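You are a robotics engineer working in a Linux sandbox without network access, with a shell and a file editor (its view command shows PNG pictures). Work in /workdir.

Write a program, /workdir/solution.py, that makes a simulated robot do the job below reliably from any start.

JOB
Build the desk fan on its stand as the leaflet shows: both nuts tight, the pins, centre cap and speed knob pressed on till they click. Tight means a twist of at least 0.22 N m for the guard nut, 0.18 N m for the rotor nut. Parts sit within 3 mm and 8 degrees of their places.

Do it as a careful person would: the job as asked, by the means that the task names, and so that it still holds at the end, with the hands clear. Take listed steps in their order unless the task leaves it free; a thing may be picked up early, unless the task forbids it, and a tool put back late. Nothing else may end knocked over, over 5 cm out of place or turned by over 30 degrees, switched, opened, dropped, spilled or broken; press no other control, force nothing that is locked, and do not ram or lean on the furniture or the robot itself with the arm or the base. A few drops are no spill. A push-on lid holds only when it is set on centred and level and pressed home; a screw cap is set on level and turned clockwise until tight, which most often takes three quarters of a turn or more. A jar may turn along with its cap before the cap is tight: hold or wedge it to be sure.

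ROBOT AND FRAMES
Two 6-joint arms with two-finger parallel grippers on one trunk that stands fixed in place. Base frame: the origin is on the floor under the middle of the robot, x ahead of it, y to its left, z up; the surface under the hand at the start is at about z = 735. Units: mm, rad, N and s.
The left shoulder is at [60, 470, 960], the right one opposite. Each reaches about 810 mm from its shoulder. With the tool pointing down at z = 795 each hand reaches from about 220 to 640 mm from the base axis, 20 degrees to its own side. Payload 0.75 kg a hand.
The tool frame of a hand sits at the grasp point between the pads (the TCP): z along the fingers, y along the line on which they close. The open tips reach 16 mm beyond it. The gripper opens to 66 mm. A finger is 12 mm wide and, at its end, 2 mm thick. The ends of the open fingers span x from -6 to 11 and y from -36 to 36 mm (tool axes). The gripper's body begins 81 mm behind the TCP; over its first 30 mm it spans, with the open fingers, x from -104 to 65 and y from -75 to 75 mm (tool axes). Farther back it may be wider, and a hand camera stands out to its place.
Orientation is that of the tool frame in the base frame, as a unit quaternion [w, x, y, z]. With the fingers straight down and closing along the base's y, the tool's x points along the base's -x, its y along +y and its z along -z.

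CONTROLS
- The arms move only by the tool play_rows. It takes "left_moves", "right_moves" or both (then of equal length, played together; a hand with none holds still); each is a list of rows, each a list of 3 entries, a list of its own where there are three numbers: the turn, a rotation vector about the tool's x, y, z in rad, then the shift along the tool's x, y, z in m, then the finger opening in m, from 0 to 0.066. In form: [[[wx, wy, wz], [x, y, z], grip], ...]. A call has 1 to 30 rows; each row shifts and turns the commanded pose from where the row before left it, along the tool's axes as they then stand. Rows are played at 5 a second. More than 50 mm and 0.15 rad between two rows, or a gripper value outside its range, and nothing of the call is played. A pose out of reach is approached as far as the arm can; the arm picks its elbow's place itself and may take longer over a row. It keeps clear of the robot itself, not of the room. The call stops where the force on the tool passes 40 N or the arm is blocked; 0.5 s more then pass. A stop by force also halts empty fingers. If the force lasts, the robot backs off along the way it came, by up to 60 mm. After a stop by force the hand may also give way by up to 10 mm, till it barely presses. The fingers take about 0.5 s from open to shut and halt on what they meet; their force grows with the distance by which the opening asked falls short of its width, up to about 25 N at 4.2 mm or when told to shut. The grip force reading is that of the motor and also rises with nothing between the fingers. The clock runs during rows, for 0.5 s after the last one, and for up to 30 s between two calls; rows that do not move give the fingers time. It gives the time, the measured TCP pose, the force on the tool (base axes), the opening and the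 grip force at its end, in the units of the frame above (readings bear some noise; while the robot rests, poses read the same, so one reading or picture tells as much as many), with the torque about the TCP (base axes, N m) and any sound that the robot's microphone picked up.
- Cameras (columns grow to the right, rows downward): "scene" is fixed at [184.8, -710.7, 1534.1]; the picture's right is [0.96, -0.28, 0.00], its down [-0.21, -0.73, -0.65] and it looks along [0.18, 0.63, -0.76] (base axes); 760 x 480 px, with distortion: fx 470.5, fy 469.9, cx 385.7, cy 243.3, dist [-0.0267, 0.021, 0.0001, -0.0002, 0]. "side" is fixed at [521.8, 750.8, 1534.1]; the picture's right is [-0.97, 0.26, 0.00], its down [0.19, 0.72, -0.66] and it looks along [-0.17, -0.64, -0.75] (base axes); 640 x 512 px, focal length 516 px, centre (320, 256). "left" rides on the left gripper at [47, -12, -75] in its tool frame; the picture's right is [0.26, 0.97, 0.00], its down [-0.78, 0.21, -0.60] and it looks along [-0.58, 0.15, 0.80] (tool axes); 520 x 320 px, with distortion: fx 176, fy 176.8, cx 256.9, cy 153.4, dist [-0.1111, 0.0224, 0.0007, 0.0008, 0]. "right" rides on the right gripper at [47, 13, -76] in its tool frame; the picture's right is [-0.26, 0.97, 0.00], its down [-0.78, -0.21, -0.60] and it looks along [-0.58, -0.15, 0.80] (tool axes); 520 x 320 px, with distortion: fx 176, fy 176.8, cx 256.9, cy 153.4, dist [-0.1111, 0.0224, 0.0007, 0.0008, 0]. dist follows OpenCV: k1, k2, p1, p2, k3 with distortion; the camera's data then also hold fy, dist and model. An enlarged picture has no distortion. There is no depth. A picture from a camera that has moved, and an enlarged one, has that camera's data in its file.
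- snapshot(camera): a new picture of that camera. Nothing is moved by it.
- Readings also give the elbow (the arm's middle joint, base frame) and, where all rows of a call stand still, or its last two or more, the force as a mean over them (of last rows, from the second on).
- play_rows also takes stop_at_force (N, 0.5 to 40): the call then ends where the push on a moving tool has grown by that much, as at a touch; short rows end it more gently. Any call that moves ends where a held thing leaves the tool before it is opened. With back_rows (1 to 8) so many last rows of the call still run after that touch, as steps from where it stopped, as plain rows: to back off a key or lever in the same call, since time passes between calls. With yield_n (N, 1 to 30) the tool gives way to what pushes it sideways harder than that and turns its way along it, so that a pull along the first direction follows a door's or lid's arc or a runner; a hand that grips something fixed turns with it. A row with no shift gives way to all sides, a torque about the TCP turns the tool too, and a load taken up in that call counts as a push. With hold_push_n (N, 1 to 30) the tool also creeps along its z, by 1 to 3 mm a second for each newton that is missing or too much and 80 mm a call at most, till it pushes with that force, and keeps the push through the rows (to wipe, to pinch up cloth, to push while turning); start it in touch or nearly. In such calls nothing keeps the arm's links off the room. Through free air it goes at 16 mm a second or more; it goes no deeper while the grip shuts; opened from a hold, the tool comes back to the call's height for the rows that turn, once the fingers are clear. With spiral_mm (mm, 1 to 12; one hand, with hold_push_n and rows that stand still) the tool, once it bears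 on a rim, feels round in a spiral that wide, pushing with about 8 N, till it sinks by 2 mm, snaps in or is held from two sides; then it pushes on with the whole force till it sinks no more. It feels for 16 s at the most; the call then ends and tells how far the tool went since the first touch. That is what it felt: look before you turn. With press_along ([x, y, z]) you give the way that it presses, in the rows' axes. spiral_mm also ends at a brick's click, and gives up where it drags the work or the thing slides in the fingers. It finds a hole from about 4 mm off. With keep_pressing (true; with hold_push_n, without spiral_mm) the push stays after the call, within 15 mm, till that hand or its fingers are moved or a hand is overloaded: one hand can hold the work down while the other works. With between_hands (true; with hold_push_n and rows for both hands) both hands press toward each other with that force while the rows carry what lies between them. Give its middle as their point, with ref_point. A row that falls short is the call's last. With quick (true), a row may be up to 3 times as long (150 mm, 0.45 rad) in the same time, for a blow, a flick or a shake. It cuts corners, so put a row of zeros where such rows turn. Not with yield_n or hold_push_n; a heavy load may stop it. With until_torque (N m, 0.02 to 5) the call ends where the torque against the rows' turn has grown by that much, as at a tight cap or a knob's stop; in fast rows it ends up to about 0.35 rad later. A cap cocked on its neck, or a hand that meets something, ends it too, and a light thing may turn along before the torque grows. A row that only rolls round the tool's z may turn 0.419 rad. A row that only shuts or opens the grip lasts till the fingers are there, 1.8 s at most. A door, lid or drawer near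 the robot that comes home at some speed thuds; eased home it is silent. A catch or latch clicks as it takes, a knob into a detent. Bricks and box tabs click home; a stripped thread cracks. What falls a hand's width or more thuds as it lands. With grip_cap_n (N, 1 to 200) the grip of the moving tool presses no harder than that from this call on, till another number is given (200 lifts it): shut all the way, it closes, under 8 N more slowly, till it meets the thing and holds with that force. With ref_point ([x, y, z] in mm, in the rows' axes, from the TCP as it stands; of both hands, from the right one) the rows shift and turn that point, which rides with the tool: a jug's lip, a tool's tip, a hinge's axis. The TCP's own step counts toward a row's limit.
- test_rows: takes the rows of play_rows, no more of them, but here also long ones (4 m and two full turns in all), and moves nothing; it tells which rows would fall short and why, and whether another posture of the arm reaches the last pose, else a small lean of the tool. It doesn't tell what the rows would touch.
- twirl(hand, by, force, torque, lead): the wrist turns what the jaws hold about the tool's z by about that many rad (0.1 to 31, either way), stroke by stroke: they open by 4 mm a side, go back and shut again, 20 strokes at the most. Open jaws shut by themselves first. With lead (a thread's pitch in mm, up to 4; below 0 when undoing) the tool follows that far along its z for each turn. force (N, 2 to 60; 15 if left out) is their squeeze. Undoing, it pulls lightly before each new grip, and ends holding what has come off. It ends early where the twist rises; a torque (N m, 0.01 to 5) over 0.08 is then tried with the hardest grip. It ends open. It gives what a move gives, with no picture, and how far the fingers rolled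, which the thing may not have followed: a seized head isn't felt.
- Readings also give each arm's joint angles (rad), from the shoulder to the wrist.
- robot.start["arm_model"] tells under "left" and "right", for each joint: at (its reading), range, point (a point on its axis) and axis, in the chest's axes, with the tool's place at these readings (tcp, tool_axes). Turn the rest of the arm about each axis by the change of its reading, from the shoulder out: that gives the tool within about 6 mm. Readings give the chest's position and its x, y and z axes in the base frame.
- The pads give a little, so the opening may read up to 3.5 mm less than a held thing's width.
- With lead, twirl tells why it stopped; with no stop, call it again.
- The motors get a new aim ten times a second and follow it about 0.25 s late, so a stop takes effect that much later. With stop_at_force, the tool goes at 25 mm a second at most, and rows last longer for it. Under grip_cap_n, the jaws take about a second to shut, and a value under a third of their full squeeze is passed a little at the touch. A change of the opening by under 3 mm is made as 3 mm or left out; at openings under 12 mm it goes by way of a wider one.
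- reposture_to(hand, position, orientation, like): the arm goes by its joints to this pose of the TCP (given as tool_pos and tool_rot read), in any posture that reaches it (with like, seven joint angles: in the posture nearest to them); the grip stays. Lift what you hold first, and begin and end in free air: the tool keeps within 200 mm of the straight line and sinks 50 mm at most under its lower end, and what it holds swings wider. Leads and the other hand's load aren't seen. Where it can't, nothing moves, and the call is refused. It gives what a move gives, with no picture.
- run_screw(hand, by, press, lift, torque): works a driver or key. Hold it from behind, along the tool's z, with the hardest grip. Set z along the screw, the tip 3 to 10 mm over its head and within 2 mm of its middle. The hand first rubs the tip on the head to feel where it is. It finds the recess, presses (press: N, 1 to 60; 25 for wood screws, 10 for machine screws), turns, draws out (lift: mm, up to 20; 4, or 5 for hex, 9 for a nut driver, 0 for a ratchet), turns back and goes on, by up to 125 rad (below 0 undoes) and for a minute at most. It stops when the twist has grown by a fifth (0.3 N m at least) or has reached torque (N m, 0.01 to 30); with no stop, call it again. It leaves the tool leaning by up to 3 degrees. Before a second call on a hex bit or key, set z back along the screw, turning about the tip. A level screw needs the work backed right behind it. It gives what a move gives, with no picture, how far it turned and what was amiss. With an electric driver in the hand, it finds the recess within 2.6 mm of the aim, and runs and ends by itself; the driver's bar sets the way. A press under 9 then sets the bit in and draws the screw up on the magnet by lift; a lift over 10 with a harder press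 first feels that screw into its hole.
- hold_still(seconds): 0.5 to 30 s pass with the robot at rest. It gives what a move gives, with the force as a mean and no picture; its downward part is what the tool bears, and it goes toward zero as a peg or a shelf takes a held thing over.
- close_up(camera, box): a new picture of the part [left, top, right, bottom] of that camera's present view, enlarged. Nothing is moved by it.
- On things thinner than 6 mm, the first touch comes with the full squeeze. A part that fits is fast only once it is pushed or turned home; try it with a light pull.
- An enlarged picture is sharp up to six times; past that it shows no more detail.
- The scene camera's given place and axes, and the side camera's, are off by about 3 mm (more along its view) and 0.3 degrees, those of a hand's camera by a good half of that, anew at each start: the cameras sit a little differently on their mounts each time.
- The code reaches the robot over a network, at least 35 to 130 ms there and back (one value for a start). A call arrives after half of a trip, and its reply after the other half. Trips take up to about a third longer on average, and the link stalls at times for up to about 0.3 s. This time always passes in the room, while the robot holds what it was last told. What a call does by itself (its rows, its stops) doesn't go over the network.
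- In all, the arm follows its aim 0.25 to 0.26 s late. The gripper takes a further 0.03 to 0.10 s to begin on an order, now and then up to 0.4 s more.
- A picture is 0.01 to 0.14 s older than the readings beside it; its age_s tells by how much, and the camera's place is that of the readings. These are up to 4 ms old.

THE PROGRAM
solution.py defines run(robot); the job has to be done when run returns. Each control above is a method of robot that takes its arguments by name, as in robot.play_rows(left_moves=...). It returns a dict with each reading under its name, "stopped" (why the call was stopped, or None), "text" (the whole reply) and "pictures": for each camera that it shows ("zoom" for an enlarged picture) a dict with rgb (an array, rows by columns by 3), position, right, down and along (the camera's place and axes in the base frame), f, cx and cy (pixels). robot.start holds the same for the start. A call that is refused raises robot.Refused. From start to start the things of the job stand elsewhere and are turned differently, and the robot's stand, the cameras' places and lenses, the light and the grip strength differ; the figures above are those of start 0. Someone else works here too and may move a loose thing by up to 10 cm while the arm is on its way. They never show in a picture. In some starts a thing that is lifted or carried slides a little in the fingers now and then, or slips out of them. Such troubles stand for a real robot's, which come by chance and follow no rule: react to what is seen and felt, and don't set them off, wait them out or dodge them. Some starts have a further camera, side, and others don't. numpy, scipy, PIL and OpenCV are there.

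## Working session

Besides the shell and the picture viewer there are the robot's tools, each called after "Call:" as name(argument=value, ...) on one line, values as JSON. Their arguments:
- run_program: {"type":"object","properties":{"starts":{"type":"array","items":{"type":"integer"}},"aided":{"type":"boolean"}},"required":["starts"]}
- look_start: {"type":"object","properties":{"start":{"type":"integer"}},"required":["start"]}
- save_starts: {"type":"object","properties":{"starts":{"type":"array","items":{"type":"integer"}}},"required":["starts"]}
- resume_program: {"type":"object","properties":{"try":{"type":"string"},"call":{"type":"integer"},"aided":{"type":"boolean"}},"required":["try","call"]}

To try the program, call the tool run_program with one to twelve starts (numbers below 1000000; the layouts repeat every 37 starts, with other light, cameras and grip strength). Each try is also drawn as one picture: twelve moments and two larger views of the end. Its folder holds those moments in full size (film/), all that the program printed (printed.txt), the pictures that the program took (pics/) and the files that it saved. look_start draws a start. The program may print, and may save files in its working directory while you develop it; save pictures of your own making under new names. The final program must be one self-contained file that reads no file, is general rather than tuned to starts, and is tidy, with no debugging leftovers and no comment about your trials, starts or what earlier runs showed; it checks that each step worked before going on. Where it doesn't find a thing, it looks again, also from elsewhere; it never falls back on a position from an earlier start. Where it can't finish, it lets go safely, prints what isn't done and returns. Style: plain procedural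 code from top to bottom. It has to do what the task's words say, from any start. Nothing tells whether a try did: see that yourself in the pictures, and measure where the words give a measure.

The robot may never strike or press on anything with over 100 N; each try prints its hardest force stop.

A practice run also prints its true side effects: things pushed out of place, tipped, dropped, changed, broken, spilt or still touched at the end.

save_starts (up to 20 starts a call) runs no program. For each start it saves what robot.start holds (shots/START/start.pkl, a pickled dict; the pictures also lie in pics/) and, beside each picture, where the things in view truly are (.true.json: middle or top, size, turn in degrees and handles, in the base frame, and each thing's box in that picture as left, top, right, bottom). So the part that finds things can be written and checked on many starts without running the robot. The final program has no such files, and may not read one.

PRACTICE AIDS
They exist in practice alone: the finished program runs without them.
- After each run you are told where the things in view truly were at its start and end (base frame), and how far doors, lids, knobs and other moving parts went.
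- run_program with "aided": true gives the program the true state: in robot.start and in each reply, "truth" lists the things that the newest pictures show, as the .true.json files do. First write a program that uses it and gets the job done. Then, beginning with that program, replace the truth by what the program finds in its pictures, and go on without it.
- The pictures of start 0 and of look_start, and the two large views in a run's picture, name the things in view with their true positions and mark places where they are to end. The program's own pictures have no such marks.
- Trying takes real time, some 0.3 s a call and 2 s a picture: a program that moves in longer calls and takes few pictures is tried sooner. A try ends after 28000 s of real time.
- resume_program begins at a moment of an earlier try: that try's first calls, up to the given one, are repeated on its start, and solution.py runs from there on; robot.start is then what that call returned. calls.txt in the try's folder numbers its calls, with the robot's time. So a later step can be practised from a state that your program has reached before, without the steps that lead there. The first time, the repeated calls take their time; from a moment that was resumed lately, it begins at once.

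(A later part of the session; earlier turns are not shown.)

```bash
cd /workdir/dev/src; cat 30_fitting.py 40_kinematics.py 45_belief.py
```

```text
# ---------------------------------------------------------------- fitting a shape's edges to pictures

def view_of(picture, pose=None):
    """A picture with its camera's pose (x right, y down, z along the view)."""
    if pose is None:
        axes = np.array([picture["right"], picture["down"], picture["along"]], float).T
        pose = frame(picture["position"], Rotation.from_matrix(axes).as_matrix())
    return {"rgb": picture["rgb"], "pose": pose, "f": picture["f"], "dist": picture.get("dist"),
            "centre": np.array([picture["cx"], picture["cy"]]) - 0.5, "size": np.array(picture["rgb"].shape[1::-1])}


def project(view, points):
    c = apply(inv(view["pose"]), points)
    xy = c[..., :2] / np.maximum(c[..., 2:], 5.0)
    if view["dist"] is not None:
        r2 = np.minimum((xy ** 2).sum(-1, keepdims=True), 4.0)
        xy = xy * (1 + view["dist"][0] * r2 + view["dist"][1] * r2 ** 2)
    return xy * view["f"] + view["centre"]


def in_view(view, uv, border=3):
    return ((uv > border) & (uv < view["size"] - 1 - border)).all(-1)


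def rays(view, uv):
    xy = (np.asarray(uv, float) - view["centre"]) / view["f"]
    return np.concatenate([xy, np.ones_like(xy[..., :1])], -1) @ view["pose"][:3, :3].T


def on_level(view, uv, z):
    eye, d = view["pose"][:3, 3], rays(view, uv)
    return eye + d * (z - eye[2]) / d[..., 2:]


def gradients(view):
    """Colour gradients relative to the brightness around them, and the strength that mere grain reaches."""
    if "gx" not in view:
        image = cv2.GaussianBlur(view["rgb"].astype(np.float32), (0, 0), 0.9)
        level = 32 * (cv2.blur(cv2.blur(image, (15, 15)), (15, 15)).mean(2, keepdims=True) + 40)
        view["gx"] = cv2.Scharr(image, -1, 1, 0) / level
        view["gy"] = cv2.Scharr(image, -1, 0, 1) / level
        strength = norm(view["gx"][::3, ::3], axis=2)
        view["grain"] = max(float(np.percentile(np.r_[strength[strength > 1e-6], 0], 40)), 0.003)
    return view["gx"], view["gy"], view["grain"]


def edge_distances(view):
    """For each of eight directions, every pixel's distance to the nearest edge of about that direction."""
    if "distance" not in view:
        gx, gy, grain = gradients(view)
        xx, yy, xy = (gx * gx).sum(2), (gy * gy).sum(2), (gx * gy).sum(2)
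        angle = 0.5 * np.arctan2(2 * xy, xx - yy)
        strength = np.minimum(np.sqrt(xx + yy) / grain, 300) * 100
        edges = cv2.Canny((strength * np.cos(angle)).astype(np.int16), (strength * np.sin(angle)).astype(np.int16),
                          330, 600, L2gradient=True) > 0
        view["distance"] = np.array([
            cv2.distanceTransform(np.uint8(~(edges & (abs(wrap(angle - k * PI / 8, PI)) < 0.36))), cv2.DIST_L2, 3)
            for k in range(8)])
    return view["distance"]


def sample(shape, X, view, screen=None, spacing=5.0, most=700):
    """Points on the shape's visible edges: place and direction in the shape's frame, and weight."""
    eye = apply(inv(X), view["pose"][:3, 3])
    edges = outline_from(shape, eye)
    a, b = project(view, apply(X, edges[:, :3])), project(view, apply(X, edges[:, 3:6]))
    near = ((np.maximum(a, b) > 0) & (np.minimum(a, b) < view["size"])).all(1) & (edges[:, 6] > 0)
    length = np.minimum(norm(a - b, axis=1), 800) * near * np.sqrt(edges[:, 6])
    total = np.cumsum(length)
    marks = np.arange(spacing / 2, total[-1], max(spacing, total[-1] / (3 * most)))
    index = np.searchsorted(total, marks)
    share = (1 - (total[index] - marks) / length[index])[:, None]
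    points = edges[index, :3] * (1 - share) + edges[index, 3:6] * share
    outer = apply(X, points)
    keep = np.flatnonzero(in_view(view, project(view, outer)) & (apply(inv(view["pose"]), outer)[:, 2] > 20))
    keep = keep[~hidden(shape, points[keep], eye)]
    if screen is not None:
        keep = keep[~hidden(screen, outer[keep], view["pose"][:3, 3], 0.3)]
    keep = keep[np.linspace(0, len(keep) - 1, min(most, len(keep))).astype(int)]
    index = index[keep]
    return {"P": points[keep], "D": unit(edges[index, 3:6] - edges[index, :3]), "w": np.sqrt(edges[index, 6]),
            "index": index, "share": share[keep]}


def imaged(marks, X, view):
    """Where the sampled points fall in the picture, their edges' normals, and how a nudge of X moves them."""
    points = apply(X, marks["P"])
    c = apply(inv(view["pose"]), points)
    depth = np.maximum(c[:, 2], 5.0)
    A = (np.eye(2, 3) - (c[:, :2] / depth[:, None])[:, :, None] * [0, 0, 1]) @ view["pose"][:3, :3].T
    A *= (view["f"] / depth)[:, None, None]
    tangent = unit(np.einsum("nij,nj->ni", A, marks["D"] @ X[:3, :3].T))
    J = np.concatenate([A, np.cross((points - X[:3, 3])[:, None], A)], 2)
    return c[:, :2] / depth[:, None] * view["f"] + view["centre"], tangent[:, ::-1] * [1, -1], J


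def nearest_edges(view, uv, normal, reach):
    """The offset of the likeliest edge along each normal, and how clear it is (0 to 1)."""
    gx, gy, grain = gradients(view)
    d = np.arange(-reach - 1, reach + 1.01, 0.5)
    slope = 0
    for aside in (-1.5, 0, 1.5):
        at = np.float32(uv[:, None] + d[:, None] * normal[:, None] + aside * (normal[:, ::-1] * [1, -1])[:, None])
        slope = slope + sum(cv2.remap(g, at, None, cv2.INTER_LINEAR) * normal[:, k, None, None]
                            for k, g in enumerate((gx, gy))) / 3
    g = cv2.GaussianBlur(norm(slope, axis=2), (3, 1), 0)
    before, here, after = g[:, :-2], g[:, 1:-1], g[:, 2:]
    clear = here ** 3 / (here ** 3 + (3.5 * grain) ** 3) * ((here >= before) & (here > after))
    k = (clear * here ** 0.3 * np.exp(-(d[1:-1] / reach) ** 2 * 1.5)).argmax(1)
    n = np.arange(len(uv))
    bend = np.minimum(before[n, k] - 2 * here[n, k] + after[n, k], -1e-9)
    return d[1:-1][k] + np.clip(0.25 * (before[n, k] - after[n, k]) / bend, -0.5, 0.5), clear[n, k]


def search(shape, X, cov, views, screen=None, tries=1500):
    """The pose near X, within cov, whose edges lie closest to edges in the pictures."""
    random = np.random.default_rng(0)
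    seen = [(view, sample(shape, X, view, screen, 4.0, 260 // len(views))) for view in views]
    seen = [(view, marks) for view, marks in seen if len(marks["w"]) > 3]
    if not seen:
        return X
    root = np.linalg.cholesky(cov + 1e-12 * np.eye(6))
    best, cloud = np.zeros(6), np.eye(6)
    for turn in range(6):
        z = best + random.standard_normal((tries * (3 if turn == 0 else 1), 6)) @ np.linalg.cholesky(cloud).T
        z[0] = best
        Y = nudged(X, root @ best)
        score, weight = 0, 0
        for view, marks in seen:
            uv, normal, J = imaged(marks, Y, view)
            shift = np.float32(J @ root).reshape(-1, 6) @ np.float32(z - best).T
            blur = np.clip(0.22 * np.sqrt((shift[:, :100] ** 2).mean()), 1.3, 9.0)
            u = np.clip(np.float32(uv[:, :1] + 0.5) + shift[0::2], 0, view["size"][0] - 1).astype(np.int32)
            v = np.clip(np.float32(uv[:, 1:] + 0.5) + shift[1::2], 0, view["size"][1] - 1).astype(np.int32)
            way = np.round(np.arctan2(normal[:, 1], normal[:, 0]) * 8 / PI).astype(int) % 8
            distance = edge_distances(view)[way[:, None], v, u]
            score = score + marks["w"] @ (1 / (1 + (distance / blur) ** 2))
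            weight += marks["w"].sum()
        order = np.argsort(0.002 * (z ** 2).sum(1) - score / weight)
        best = z[order[0]]
        away = z[order[:40]] - best
        cloud = 0.6 * away.T @ away / 40 + 0.04 * cloud
    return nudged(X, root @ best)


def refine(shape, X, prior, cov, views, screen=None, reaches=(5, 4, 3, 2.5, 2.5, 2.5)):
    """Least squares on the edge offsets. Gives the pose, what the pictures tell about it, and the share of the
    edges that was found."""
    stiffness = np.linalg.inv(cov + 1e-12 * np.eye(6))
    for turn, reach in enumerate(reaches):
        if turn in (0, 3):
            seen = [(view, sample(shape, X, view, screen)) for view in views]
        H, pull, found, count = np.zeros((6, 6)), np.zeros(6), 0.0, 0.0
        for view, marks in seen:
            if len(marks["w"]):
                uv, normal, J = imaged(marks, X, view)
                J = np.einsum("ni,nij->nj", normal, J)
                offset, clear = nearest_edges(view, uv, normal, reach)
                w = marks["w"] * clear / (1 + (offset / (0.3 * reach)) ** 2) ** 2
                H += (J.T * w) @ J / EDGE_NOISE ** 2
                pull += (J.T * w) @ offset / EDGE_NOISE ** 2
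                found += marks["w"] @ (clear * (abs(offset) < 1.3))
                count += marks["w"].sum()
        pull += H @ gap(prior, X)
        step = np.linalg.solve(H + stiffness, pull)
        X = nudged(prior, step)
    return {"pose": X, "info": H, "pull": pull, "match": found / max(count, 10.0), "count": count,
            "surprise": step @ stiffness @ step}


def fit(shape, X, cov, views, screen=None):
    """The better of the fits begun at X and at what a wide search finds."""
    fits = [refine(shape, Y, X, cov, views, screen) for Y in (X, search(shape, X, cov, views, screen))]
    return max(fits, key=lambda f: f["match"])


# ---------------------------------------------------------------- the arms' geometry

HANDS = ("left", "right")
SIDE = {"left": 1, "right": -1}
SHOULDER = {hand: np.array([60.0, 470.0 * SIDE[hand], 960.0]) for hand in HANDS}
UPPER_ARM, ELBOW_SET, FOREARM, WRIST_TO_TCP = 305.94, np.arctan2(60, 300), 300.0, 200.0
TIP = np.array([3.0, 0.0, 15.0])  # where the fingers pinch, in the tool's frame
LOWEST = np.array([-3.05, -1.81, 0.25, -3.05, 0.2, -3.05])
HIGHEST = np.array([3.05, 1.22, 3.05, 3.05, 2.15, 3.05])
PLAY = np.array([2, 10, 4, 2.5, 2.5, 2]) / 1000  # how far a joint's aim may lie from it before friction lets it move
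SAG = np.array([0, -12, 3, 0, -2, 0]) / 1000  # where the middle of that play lies
STIFFNESS = np.array([70, 250, 300, 20, 100, 5])  # N m / rad


def linkage(hand, q):
    """The tool's pose, and a point on each joint's axis with the axis' direction."""
    s = -SIDE[hand]
    base = about_z(s * q[0])
    fore = base @ about_y(q[1] + q[2])
    rolled = fore @ about_z(s * q[3])
    R = rolled @ about_y(q[4]) @ about_z(s * q[5])
    elbow = SHOULDER[hand] + UPPER_ARM * (base @ about_y(q[1] + ELBOW_SET))[:, 2]
    wrist = elbow + FOREARM * fore[:, 2]
    points = np.array([SHOULDER[hand], SHOULDER[hand], elbow, wrist, wrist, wrist])
    axes = np.array([s * base[:, 2], base[:, 1], base[:, 1], s * fore[:, 2], rolled[:, 1], s * R[:, 2]])
    return frame(wrist + WRIST_TO_TCP * R[:, 2], R), points, axes


def tool_at(hand, q):
    return linkage(hand, q)[0]


def jacobian(hand, q, point=None):
    """How each joint nudges a pose at point (the TCP if left out) that rides with the tool."""
    T, points, axes = linkage(hand, q)
    return np.r_[np.cross(axes, (T[:3, 3] if point is None else point) - points).T, axes.T]


def joints_for(hand, T):
    """The joint angles that put the tool at T, or at each of many poses; NaN where the arm is too short."""
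    s = -SIDE[hand]
    x, y, z = np.moveaxis(T[..., :3, 3] - WRIST_TO_TCP * T[..., :3, 2] - SHOULDER[hand], -1, 0)
    cos = (x * x + y * y + z * z - UPPER_ARM ** 2 - FOREARM ** 2) / (2 * UPPER_ARM * FOREARM)
    bend, turn = np.arccos(np.where(abs(cos) <= 1, cos, np.nan)), np.arctan2(y, x)
    lean = np.arctan2(np.hypot(x, y), z) - np.arctan2(FOREARM * np.sin(bend), UPPER_ARM + FOREARM * cos)
    pitch = lean + bend
    along = np.stack([np.sin(pitch) * np.cos(turn), np.sin(pitch) * np.sin(turn), np.cos(pitch)], -1)
    across = np.stack([-np.sin(turn), np.cos(turn), 0 * turn], -1)
    M = np.stack([np.cross(across, along), across, along], -2) @ T[..., :3, :3]
    return np.stack([s * turn, lean - ELBOW_SET, bend + ELBOW_SET, s * np.arctan2(M[..., 1, 2], M[..., 0, 2]),
                     np.arccos(np.clip(M[..., 2, 2], -1, 1)), s * np.arctan2(M[..., 2, 1], -M[..., 2, 0])], -1)


def pointing(p, yaw=0.0, tilt=0.0):
    """A tool pose with the fingers down; at yaw 0 they close along y, and tilt swings them toward +x."""
    return frame(p, about_z(yaw) @ about_y(PI - tilt))


def read_pose(reply, hand):
    w, x, y, z = reply[hand + "_tool_rot"]
    return frame(reply[hand + "_tool_pos"], Rotation.from_quat([x, y, z, w]).as_matrix())


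def read_joints(reply, hand):
    return np.delete(np.array(reply[hand + "_joint angles"], float), 2)


def row_between(A, B, opening):
    step = inv(A) @ B
    return [rotvec(step).tolist(), (step[:3, 3] / 1000).tolist(), float(np.clip(opening, 0, 66)) / 1000]


def finger_corners(opening, side):
    sections = ((16, -1.2, 8.4, -0.2, 2), (-20, -13.4, 15.8, 2.9, 16), (-42, -27, 26, 4.5, 24), (-81, -27, 26, 5, 24))
    return np.array([(x, side * (opening / 2 + y), z) for z, x0, x1, y0, y1 in sections
                     for x in (x0, x1) for y in (y0, y1)])


def finger_shape(opening):
    """The fingers as their own camera sees them: two solids, and the outline of their tips."""
    shape = new_shape()
    for side in (-1, 1):
        planes = np.unique(ConvexHull(finger_corners(opening, side)).equations.round(6), axis=0)
        shape["blocks"].append(planes * [1, 1, 1, -1])
        line = np.array([(15.76, 15.7, -20), (8.38, 0.22, 16.16), (-1.13, -0.3, 14.73), (-15.07, 3.44, -25)])
        line = (line + (0, opening / 2, 0)) * (1, side, 1)
        add_edges(shape, line[:-1], line[1:])
    return shape


# ---------------------------------------------------------------- where everything is: one Kalman filter
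# Each node has a pose in its parent's frame (None is the room). A hand hangs on its arm's six unknown joint
# offsets, a hand camera and a held part on the hand, and a mounted part on the stand.

SLACK = spread(0.8, 0.2)  # what the joint offsets leave unexplained
SLACK_FADES = 0.7  # rad of joint travel


def add_node(name, parent, pose, cov, **more):
    NODES[name] = {"parent": parent, "pose": pose, "slot": slice(len(JOB.cov), len(JOB.cov) + 6), **more}
    JOB.cov = block_diag(JOB.cov, cov)


def put_node(name, parent, pose, cov):
    """Forgets what was known of the node and begins anew."""
    node = NODES[name]
    node.update(parent=parent, pose=pose)
    JOB.cov[node["slot"]], JOB.cov[:, node["slot"]] = 0, 0
    JOB.cov[node["slot"], node["slot"]] = cov


def located(name):
    """A node's pose in the room, and how the filter's state nudges it."""
    if name is None:
        return np.eye(4), np.zeros((6, len(JOB.cov)))
    node = NODES[name]
    outer, A = located(node["parent"])
    if "hand" in node:
        q = ARMS[node["hand"]]["q"] + node["pose"]
        A[:, node["slot"]] = jacobian(node["hand"], q)
        return tool_at(node["hand"], q), A
    X = outer @ node["pose"]
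    A = lever(X[:3, 3] - outer[:3, 3]) @ A
    A[:, node["slot"]] += block_diag(outer[:3, :3], outer[:3, :3])
    return X, A


def where(name):
    return located(name)[0]


def relative(name, other):
    """A node's pose in the room, and how the state nudges it against the other node."""
    (X, A), (Y, B) = located(name), located(other)
    return X, A - lever(X[:3, 3] - Y[:3, 3]) @ B


def learn(A, info, pull):
    """Takes in a measurement of the nudge A @ state, given as its information and information times value."""
    gain = JOB.cov @ A.T @ np.linalg.inv(np.eye(6) + info @ A @ JOB.cov @ A.T)
    step = gain @ pull
    JOB.cov = JOB.cov - gain @ info @ A @ JOB.cov
    JOB.cov = (JOB.cov + JOB.cov.T) / 2
    for node in NODES.values():
        part = step[node["slot"]]
        node["pose"] = node["pose"] + part if "hand" in node else nudged(node["pose"], part)


def pin_down(name, other, pose, cov):
    """Takes in that a node stands at pose in the other's frame, within cov in that frame's axes."""
    (X, A), Y = relative(name, other), where(other)
    info = np.linalg.inv(turned(cov, Y[:3, :3]))
    learn(A, info, info @ gap(X, Y @ pose))


def hang(name, parent):
    """From now on the node rides with this parent."""
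    (X, A), Y, slot = relative(name, parent), where(parent), NODES[name]["slot"]
    F = np.eye(len(JOB.cov))
    F[slot] = block_diag(Y[:3, :3].T, Y[:3, :3].T) @ A
    JOB.cov = F @ JOB.cov @ F.T
    NODES[name].update(parent=parent, pose=inv(Y) @ X)


def loosen(name, cov):
    """The node may have moved by cov, in its parent's axes."""
    JOB.cov[NODES[name]["slot"], NODES[name]["slot"]] += cov


def take_readings(reply):
    JOB.clicks += any(line.startswith("heard") and "snap" in line for line in reply["text"].split("\n"))
    for hand, arm in ARMS.items():
        q, rough = joints_for(hand, read_pose(reply, hand)), read_joints(reply, hand)
        q = q if abs(q - rough).max() < 0.05 else rough
        keep, node = np.exp(-norm((q - arm["q"]) * [1, 1, 1, 1, 1, 0.5]) / SLACK_FADES), NODES[hand]
        node["pose"] = nudged(np.eye(4), keep * gap(np.eye(4), node["pose"]))
        JOB.cov[node["slot"]] *= keep
        JOB.cov[:, node["slot"]] *= keep
        loosen(hand, (1 - keep ** 2) * SLACK)
        arm.update(q=q, width=reply[hand + "_grip_width"], force=np.array(reply[hand + "_force"]),
                   twist=read_pose(reply, hand)[:3, 2] @ reply[hand + "_torque"])


def begin(robot):
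    JOB.robot = robot
    for hand in HANDS:
        T = read_pose(robot.start, hand)
        q = joints_for(hand, T)
        ARMS[hand] = {"q": q, "aim": q + SAG, "side": np.zeros(6), "play": PLAY.copy(), "opening": 66.0}
        at_tips = jacobian(hand, joints_for(hand, pointing((400, 150 * SIDE[hand], JOB.table + 100))))[:3] / 6
        offsets = np.linalg.inv(np.diag((np.array([2, 2, 2.5, 3, 3, 3]) * DEG) ** -2) + at_tips.T @ at_tips)
        add_node(hand + " arm", None, np.zeros(6), offsets, hand=hand)
        add_node(hand, hand + " arm", np.eye(4), SLACK)
    for name, picture in robot.start["pictures"].items():
        CAMERAS[name] = view_of(picture)
        if name in HANDS:
            mount = inv(read_pose(robot.start, name)) @ CAMERAS[name]["pose"]
            add_node(name + " camera", name, mount, spread(1.8, 0.2))
        else:
            add_node(name + " camera", None, CAMERAS[name]["pose"], spread(4, 0.3))
    take_readings(robot.start)
```

```bash
cd /workdir/dev/src; cat 50_motion.py 55_looking.py 57_survey.py
```

```text
# ---------------------------------------------------------------- moving an arm

def joints_to(hand, T):
    """What the joints will read when the tool truly stands at T; NaN where it cannot."""
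    q = joints_for(hand, T @ inv(NODES[hand]["pose"])) - NODES[hand + " arm"]["pose"]
    return np.where(((q > LOWEST + 0.03) & (q < HIGHEST - 0.03)).all(-1, keepdims=True), q, np.nan)


def true_tool(hand, q):
    return tool_at(hand, q + NODES[hand + " arm"]["pose"]) @ NODES[hand]["pose"]


def between(A, B, step=10.0):
    """Poses on the straight way from A to B, without A."""
    way = gap(A, B)
    n = int(np.ceil(max(norm(way[:3]) / step, norm(way[3:]) * 250 / step, 1e-6)))
    return [nudged(A, way * k / n) for k in range(1, n + 1)]


def send(hand, aims, opening=None, **options):
    """Plays joint aims, split into rows that are short enough."""
    arm, rows = ARMS[hand], []
    arm["opening"] = arm["opening"] if opening is None else opening
    for aim in aims:
        for n in itertools.count(1):
            poses = [tool_at(hand, arm["aim"] + (aim - arm["aim"]) * k / n) for k in range(n + 1)]
            piece = [row_between(A, B, arm["opening"]) for A, B in zip(poses, poses[1:])]
            if all(norm(turn) < 0.145 and norm(shift) < 0.045 for turn, shift, _ in piece):
                break
        rows, arm["aim"] = rows + piece, aim
    for k in range(0, len(rows), 30):
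        reply = JOB.robot.play_rows(**{hand + "_moves": rows[k:k + 30]}, **options)
        take_readings(reply)
        if reply["stopped"]:
            arm["aim"] = arm["q"]
            break
    return reply


def rebase(hand):
    """In free air the aim lies within the joints' play; whatever seems to lie beyond is drift."""
    arm = ARMS[hand]
    arm["side"] = np.clip((arm["aim"] - arm["q"] - SAG) / arm["play"], -1, 1)
    arm["aim"] = arm["q"] + SAG + arm["side"] * arm["play"]


def lead(hand, path, opening=None, rest=0):
    """Leads the joints along a path of readings, with aims that are ahead of it by their play."""
    arm, aims = ARMS[hand], []
    for last, q in zip([arm["q"]] + path, path):
        arm["side"] = arm["side"] + np.clip(abs(q - last) / 0.002, 0, 1) * (np.sign(q - last) - arm["side"])
        aims.append(q + SAG + arm["side"] * arm["play"])
    return send(hand, aims + aims[-1:] * rest, opening)


def follow(hand, path, opening=None, rest=0):
    """Moves through free air, and learns the joints' play from short moves that reverse them."""
    arm = ARMS[hand]
    start, side = arm["q"], arm["side"]
    reply = lead(hand, path, opening, rest)
    if norm(path[-1] - start) < 0.2:
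        arm["play"] = np.clip(arm["play"] + 0.06 * (path[-1] - arm["q"]) * (arm["side"] - side), PLAY / 2, PLAY * 2)
    rebase(hand)
    if reply["stopped"]:
        raise Trouble(f"the {hand} arm was stopped: {reply['stopped']}")
    if "out of reach" in reply["text"] and norm(gap(tool_at(hand, arm["q"]), tool_at(hand, path[-1]))[:3]) > 5:
        raise Trouble(f"the {hand} arm fell short")


def path_through(hand, poses):
    path = joints_to(hand, np.array(poses))
    if np.isnan(path).any():
        raise Trouble(f"out of the {hand} arm's reach")
    return list(path)


def slide_to(hand, T, step=15.0, opening=None, rest=0):
    return follow(hand, path_through(hand, between(where(hand), T, step)), opening, rest)


def push_to(hand, T, step=3.0):
    """Like slide_to, but the tool may be held back on its way."""
    lead(hand, path_through(hand, between(where(hand), T, step)), rest=1)


def bear(hand, force, point=TIP):
    """Makes the soft joints press this point of the tool straight down with so many N, and with nothing else."""
    arm = ARMS[hand]
    twist = -force * jacobian(hand, arm["q"], apply(tool_at(hand, arm["q"]), point))[2] / 1000 / STIFFNESS
    arm["side"] = np.clip(2 * twist / PLAY, -1, 1)
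    aim = arm["q"] + SAG + arm["side"] * arm["play"] + twist
    rows = 1 + int(norm(gap(tool_at(hand, arm["aim"]), tool_at(hand, aim))[:3]) / 6)
    send(hand, [*np.linspace(arm["aim"], aim, rows + 1)[1:], aim])


def settle(hand, T, within=(0.7, 1.5, 0.8), point=(0, 0, 0), tries=6):
    """Corrects the tool until its point is at T within so many mm sideways, mm in height and degrees."""
    for _ in range(tries):
        miss = gap(where(hand) @ frame(point), T @ frame(point))
        if norm(miss[:2]) < within[0] and abs(miss[2]) < within[1] and norm(miss[3:]) < within[2] * DEG:
            return True
        arm = ARMS[hand]
        weights = 1 / np.array([within[0]] * 2 + [within[1]] + [within[2] * DEG] * 3)
        J = jacobian(hand, arm["q"], apply(tool_at(hand, arm["q"]), point)) * weights[:, None]
        best = None
        for free in ([0, 1, 2, 3, 4, 5], [0, 2, 3, 4, 5], [0, 1, 3, 4, 5], [0, 3, 4, 5], [0, 2, 5], [2, 4], [0, 5]):
            step = np.zeros(6)
            step[free] = np.linalg.solve(J[:, free].T @ J[:, free] + np.eye(len(free)) / 0.03 ** 2,
                                         J[:, free].T @ (miss * weights))
            doubt = (0.2 * PLAY * abs(np.sign(step) - arm["side"]) + 0.0004) * (step != 0)
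            cost = norm(miss * weights - J @ step) ** 2 + norm(J * doubt) ** 2
            best = min(best or (np.inf,), (cost, step), key=lambda b: b[0])
        follow(hand, [arm["q"] + 0.8 * best[1]])
    return False


def set_fingers(hand, opening, wait=2, **options):
    return send(hand, [ARMS[hand]["aim"]] * wait, opening, **options)


# ---------------------------------------------------------------- looking

def shape_of(name):
    return SHAPES[NODES[name]["kind"]]


def parts():
    return [name for name, node in NODES.items() if "kind" in node]


def corners_of(name):
    return apply(where(name), shape_of(name)["edges"][:, :3])


def whole_view(camera):
    return dict(CAMERAS[camera], pose=where(camera + " camera"))


def zoom(camera, points, margin=0.0):
    """An enlarged picture of the points and margin mm around them, or None if they are out of view."""
    view = whole_view(camera)
    depth = apply(inv(view["pose"]), points)[:, 2]
    uv = project(view, points)[depth > 20]
    if not in_view(view, uv).any():
        return None
    pad = view["f"] * margin / depth[depth > 20].min()
    low, high = np.clip(uv.min(0) - pad, 0, view["size"]), np.clip(uv.max(0) + pad, 0, view["size"])
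    half = view["size"] * np.clip(((high - low) / view["size"]).max(), 1 / 6, 1) / 2
    middle = np.clip((low + high) / 2, half, view["size"] - half)
    box = [int(round(v)) for v in (*(middle - half), *(middle + half))]
    picture = JOB.robot.close_up(camera=camera, box=box)["pictures"]["zoom"]
    return dict(view_of(picture, view["pose"]), camera=camera)


def arm_shape(hand):
    """The arm's links and the gripper's body, as far as they hide things from another camera."""
    shape, body = new_shape(), new_shape()
    T, points, _ = linkage(hand, ARMS[hand]["q"] + NODES[hand + " arm"]["pose"])
    for a, b, r in ((points[0] - (0, 0, 150), points[0], 70), (points[0], points[2], 55), (points[2], points[3], 40),
                    (apply(T, (0, 0, -235)), apply(T, (0, 0, -110)), 42)):
        add_tube(shape, a, b, r)
    for x0, x1, y in ((-30, 30, 76), (-106, 65, 25)):
        add_block(body, rectangle(x0, x1, -y, y, -81), (0, 0, -60))
    return joined((shape, np.eye(4)), (body, T))


def robot_parts(camera):
    """The pairs of shape and pose with which the robot may hide things from the camera."""
    return ([(finger_shape(ARMS[hand]["width"]), where(hand)) for hand in HANDS]
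            + [(arm_shape(hand), np.eye(4)) for hand in HANDS if hand != camera])


def screen_for(name, view):
    """All else that may hide the part in this view."""
    eye, target = view["pose"][:3, 3], where(name)[:3, 3]
    placed = robot_parts(view["camera"])
    for other in parts():
        X = where(other)
        share = np.clip((X[:3, 3] - target) @ (eye - target) / norm(eye - target) ** 2, 0, 1)
        sizes = sum(norm(shape_of(n)["edges"][:, :3], axis=1).max() for n in (name, other))
        if other != name and norm(target + share * (eye - target) - X[:3, 3]) < sizes:
            placed.append((shape_of(other), X))
    return joined(*placed)


def measure(name, view, drifts=(), least=0.62, shape=None):
    """Fits the part in the view and, if it is clearly there, takes that in. Where it fits badly, the part may
    have moved by one of the drifts. Gives the fit, or None."""
    if view is None:
        return None
    view["pose"] = where(view["camera"] + " camera")
    X, A = relative(name, view["camera"] + " camera")
    distance = norm(X[:3, 3] - view["pose"][:3, 3])
    sight = unit(X[:3, 3] - view["pose"][:3, 3])
    size = np.ptp((shape or shape_of(name))["edges"][:, :3], axis=0).max()
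    noise = spread(0.12, max(0.15, 20 / size))
    noise[:3, :3] += np.outer(sight, sight) * (max(0.003, 0.25 / size) * distance) ** 2
    if NODES[name].get("kind") in ROUND:
        noise[3:, 3:] += np.outer(X[:3, 2], X[:3, 2]) * 0.1 ** 2
    screen, best = None if shape else screen_for(name, view), {"match": -1}
    for drift in (np.zeros((6, 6)), *drifts):
        cov = A @ JOB.cov @ A.T + turned(drift, where(NODES[name]["parent"])[:3, :3])
        found = fit(shape or shape_of(name), X, 1.5 * cov + noise, [view], screen)
        if best["match"] < 0 or found["match"] > best["match"] + 0.05 or best["surprise"] > 30:
            best = dict(found, drift=drift)
        if best["count"] <= 25 or best["match"] > 0.8 and best["surprise"] < 30:
            break
    good = best["match"] > least and best["count"] > 25 and best["surprise"] < 40
    seen(name, view, shape or shape_of(name), best, screen, good, X)  # dev
    if good:
        loosen(name, best["drift"])
        damp = np.linalg.inv(np.eye(6) + best["info"] @ noise)
        learn(relative(name, view["camera"] + " camera")[1], damp @ best["info"], damp @ best["pull"])
    return best if good else None


def look(camera, name, *drifts, least=0.62):
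    X, A = relative(name, camera + " camera")
    doubt = np.sqrt(np.trace((A @ JOB.cov @ A.T + sum(drifts[:1]))[:3, :3]))
    return measure(name, zoom(camera, corners_of(name), 3 + 2 * doubt), drifts, least)


def on_top(mm, deg):
    """How a thing may drift that stays on what it rests on."""
    return spread((mm, mm, 0), (0, 0, deg))


def fixed_cameras():
    return [camera for camera in CAMERAS if camera not in HANDS]


def find_own_fingers(hand):
    """Where the hand's camera sits, from the outline of the open fingers."""
    shape = dict(finger_shape(ARMS[hand]["width"]), blocks=[])
    return measure(hand, zoom(hand, apply(where(hand), shape["edges"][:, :3]), 3), (), 0.6, shape)


# ---------------------------------------------------------------- finding the parts on the table

CORNER, CELL, CELLS = np.array([150, -640]), np.array([350, 272]), (2, 5)  # the table is searched cell by cell
GRID = np.moveaxis(np.indices(CELL * CELLS), 0, -1) + CORNER
# kind: how many there are; a mark (place, ring radius, colour, radius and colour of a ring around it); yaws to try
LOOKS = {"stand": (1, (0, 0, 96), 15, "dark", 31, "white", np.arange(18) * 20),
         "rear guard": (1, (0, 0, 43), 89, "white", 116, "wood", np.arange(6) * 15),
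         "front guard": (1, (0, 0, 16), 89, "white", 116, "wood", np.arange(6) * 15),
         "rack": (1, (0, 0, 22), 14, "black", 72, "wood", np.arange(9) * 20),
         "cover": (1, (0, 0, 15), 21, "teal", 36, "wood", [0]),
         "blade": (4, (40, -5, 9), 12, "teal", 30, "wood", np.arange(12) * 30),
         "cap": (1, (0, 0, 10), 14, "teal", 26, "wood", [0]),
         "hub": (1, (0, 0, 18), 22, "white", 36, "wood", np.arange(3) * 30),
         "guard nut": (1, (0, 0, 12), 21, "grey", 34, "wood", [0]),
         "rotor nut": (1, (0, 0, 18), 9, "grey", 21, "wood", [0]),
         "knob": (1, (0, 0, 15), 9, "black", 20, "wood", [0]),
         "pin": (4, (0, 0, 6), 3.5, "orange", 14, "wood", np.arange(8) * 45),
         "spacer": (1, (0, 0, 7), 7.5, "brass", 17, "wood", [0])}


def grown(mask, by):
    return cv2.distanceTransform(np.uint8(~mask), cv2.DIST_L2, 3) <= by * 1.001


def top_view(camera, eye, tiles):
    """The tiles as one picture that looks straight down from the eye, with a pixel for each mm of the table."""
    points = np.dstack([GRID, np.full(GRID.shape[:2], JOB.table + 8)])
    rgb, inmost = np.zeros(points.shape, np.uint8), np.zeros(GRID.shape[:2])
    for tile in tiles:
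        uv = np.float32(project(tile, points))
        inside = np.minimum(uv, tile["size"] - 1 - uv).min(-1)
        rgb[inside > inmost] = np.maximum(cv2.remap(tile["rgb"], uv, None, cv2.INTER_LINEAR), 1)[inside > inmost]
        inmost = np.maximum(inmost, inside)
    masks = colours_in(rgb)
    return dict(masks, filled=grown(~(masks["wood"] & masks["bright"]), 2), camera=camera, rgb=rgb, size=(CELL * CELLS)[::-1], dist=None,
                pose=frame(eye, np.array([[0, 1, 0], [1, 0, 0], [0, 0, -1]])), f=eye[2] - JOB.table - 8,
                centre=(eye[:2] - CORNER)[::-1])


def scan(camera):
    view, tiles = whole_view(camera), []
    eye = view["pose"][:3, 3]
    for cell in np.ndindex(CELLS):
        (x0, y0), (x1, y1) = CORNER + CELL * cell, CORNER + CELL * cell + CELL
        corners = rectangle(x0, x1, y0, y1, JOB.table + 8)
        if camera not in HANDS or norm(corners.mean(0) - eye) < 560:
            tiles.append(zoom(camera, corners, 2))
    return top_view(camera, eye, [tile for tile in tiles if tile])


def colours_in(rgb):
    """A mask for each colour, judged against the table's wood so that the light and the camera do not matter."""
    r, g, b = np.moveaxis(np.log(cv2.blur(np.float32(rgb), (3, 3)) + 6), -1, 0)
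    warm = (r - g > 0.06) & (b - g < -0.15) & (g > 3.7)
    red, blue, light = (x - np.median(np.r_[x[warm], 0]) for x in (r - g, b - g, g))
    plain = (abs(red + 0.25) < 0.13) & (blue > 0.22) & (rgb[..., 1] > 0)
    return {"wood": (abs(red) < 0.1) & (abs(blue) < 0.18) & (light > -1.1),
            "teal": (red < -0.45) & (abs(blue - 0.32) < 0.17), "orange": (red > 0.2) & (blue < 0.05),
            "brass": (blue < -0.2) & (red < 0.3),
            "white": plain & (light > 0.22), "dark": plain & (light < 0.22),
            "grey": plain & (abs(light + 0.15) < 0.45), "black": plain & (light < -0.35), "bright": light > -0.5}


def ring_mean(mask, radius):
    n = int(radius + 3)
    kernel = np.float32(np.maximum(2 - abs(np.hypot(*np.mgrid[-n:n + 1, -n:n + 1]) - radius), 0))
    return cv2.filter2D(np.float32(mask), -1, kernel / kernel.sum(), borderType=cv2.BORDER_CONSTANT)


def resting(kind):
    """A part's pose on the table, at the origin."""
    return frame((0, 0, JOB.table + 6.45), about_y(PI / 2)) if kind == "pin" else upright(z=JOB.table)


def marks_in(view, kind):
    """Where the kind's mark shows in the top view, the clearest first."""
    _, mark, inner, colour, outer, around, _ = LOOKS[kind]
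    z = apply(resting(kind), mark)[2]
    scale = view["f"] / (view["pose"][2, 3] - z)
    inside, outside = ring_mean(view[colour], inner * scale), ring_mean(view[around], outer * scale)
    score = cv2.GaussianBlur(inside * (0.4 + outside), (0, 0), 2)
    peaks = (score == cv2.dilate(score, np.ones((int(min(outer, 30)) | 1,) * 2))) & (inside > 0.4) & (outside > 0.22)
    return on_level(view, np.argwhere(peaks)[np.argsort(-score[peaks]), ::-1], z)


def pose_at(view, kind, seed, screen):
    """The best fit of a part of that kind that has its mark near the seed."""
    _, mark, inner, *_, yaws = LOOKS[kind]
    reach, turn = (20, 20, 1.5) if kind == "rack" else (5, 5, 1.5), np.ptp(yaws[:2]) / 2.5 + 0.1
    fits = []
    for yaw in yaws:
        X = upright(yaw=yaw * DEG) @ resting(kind)
        arm = X[:3, :3] @ mark
        X, cov = frame(seed - arm, X[:3, :3]), carried(spread(reach, (0.4, 0.4, turn)), -arm)
        start = search(SHAPES[kind], X, cov, [view], screen, 400)
        found = refine(SHAPES[kind], start, X, cov * 2, [view], screen, (4, 3, 2.5, 2.5))
        outline = apply(found["pose"], sample(SHAPES[kind], found["pose"], view, screen, 1.5)["P"])
        u, v = np.round(project(view, outline)).astype(int).T
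        fits.append(dict(found, match=found["match"] * (view["filled"][v, u].sum() / max(len(u), 1)) ** 2))
    return max(fits, key=lambda f: f["match"] * min(f["count"], 20))


def sightings(view, kind, wanted, taken):
    """Up to so many poses of parts of that kind in the top view, apart from the taken pairs of shape and pose."""
    screen, seeds = joined(*taken, *robot_parts(view["camera"])), marks_in(view, kind)
    seeds = seeds[(distances(joined(*taken), seeds) > 4) & (seeds[:, 0] > JOB.edge - 15)]
    found = []
    for seed in seeds[:wanted + 4]:
        if all(norm(apply(f["pose"], LOOKS[kind][1]) - seed) > 20 for f in found):
            f = pose_at(view, kind, seed, screen)
            say("  seed", kind, seed.round(), round(f["match"], 2), round(f["count"]))  # dev
            found += [f] if f["match"] > 0.55 and f["count"] > 10 else []
        if sum(f["match"] > 0.8 for f in found) == wanted:
            break
    return [f["pose"] for f in sorted(found, key=lambda f: -f["match"])[:wanted]]
```

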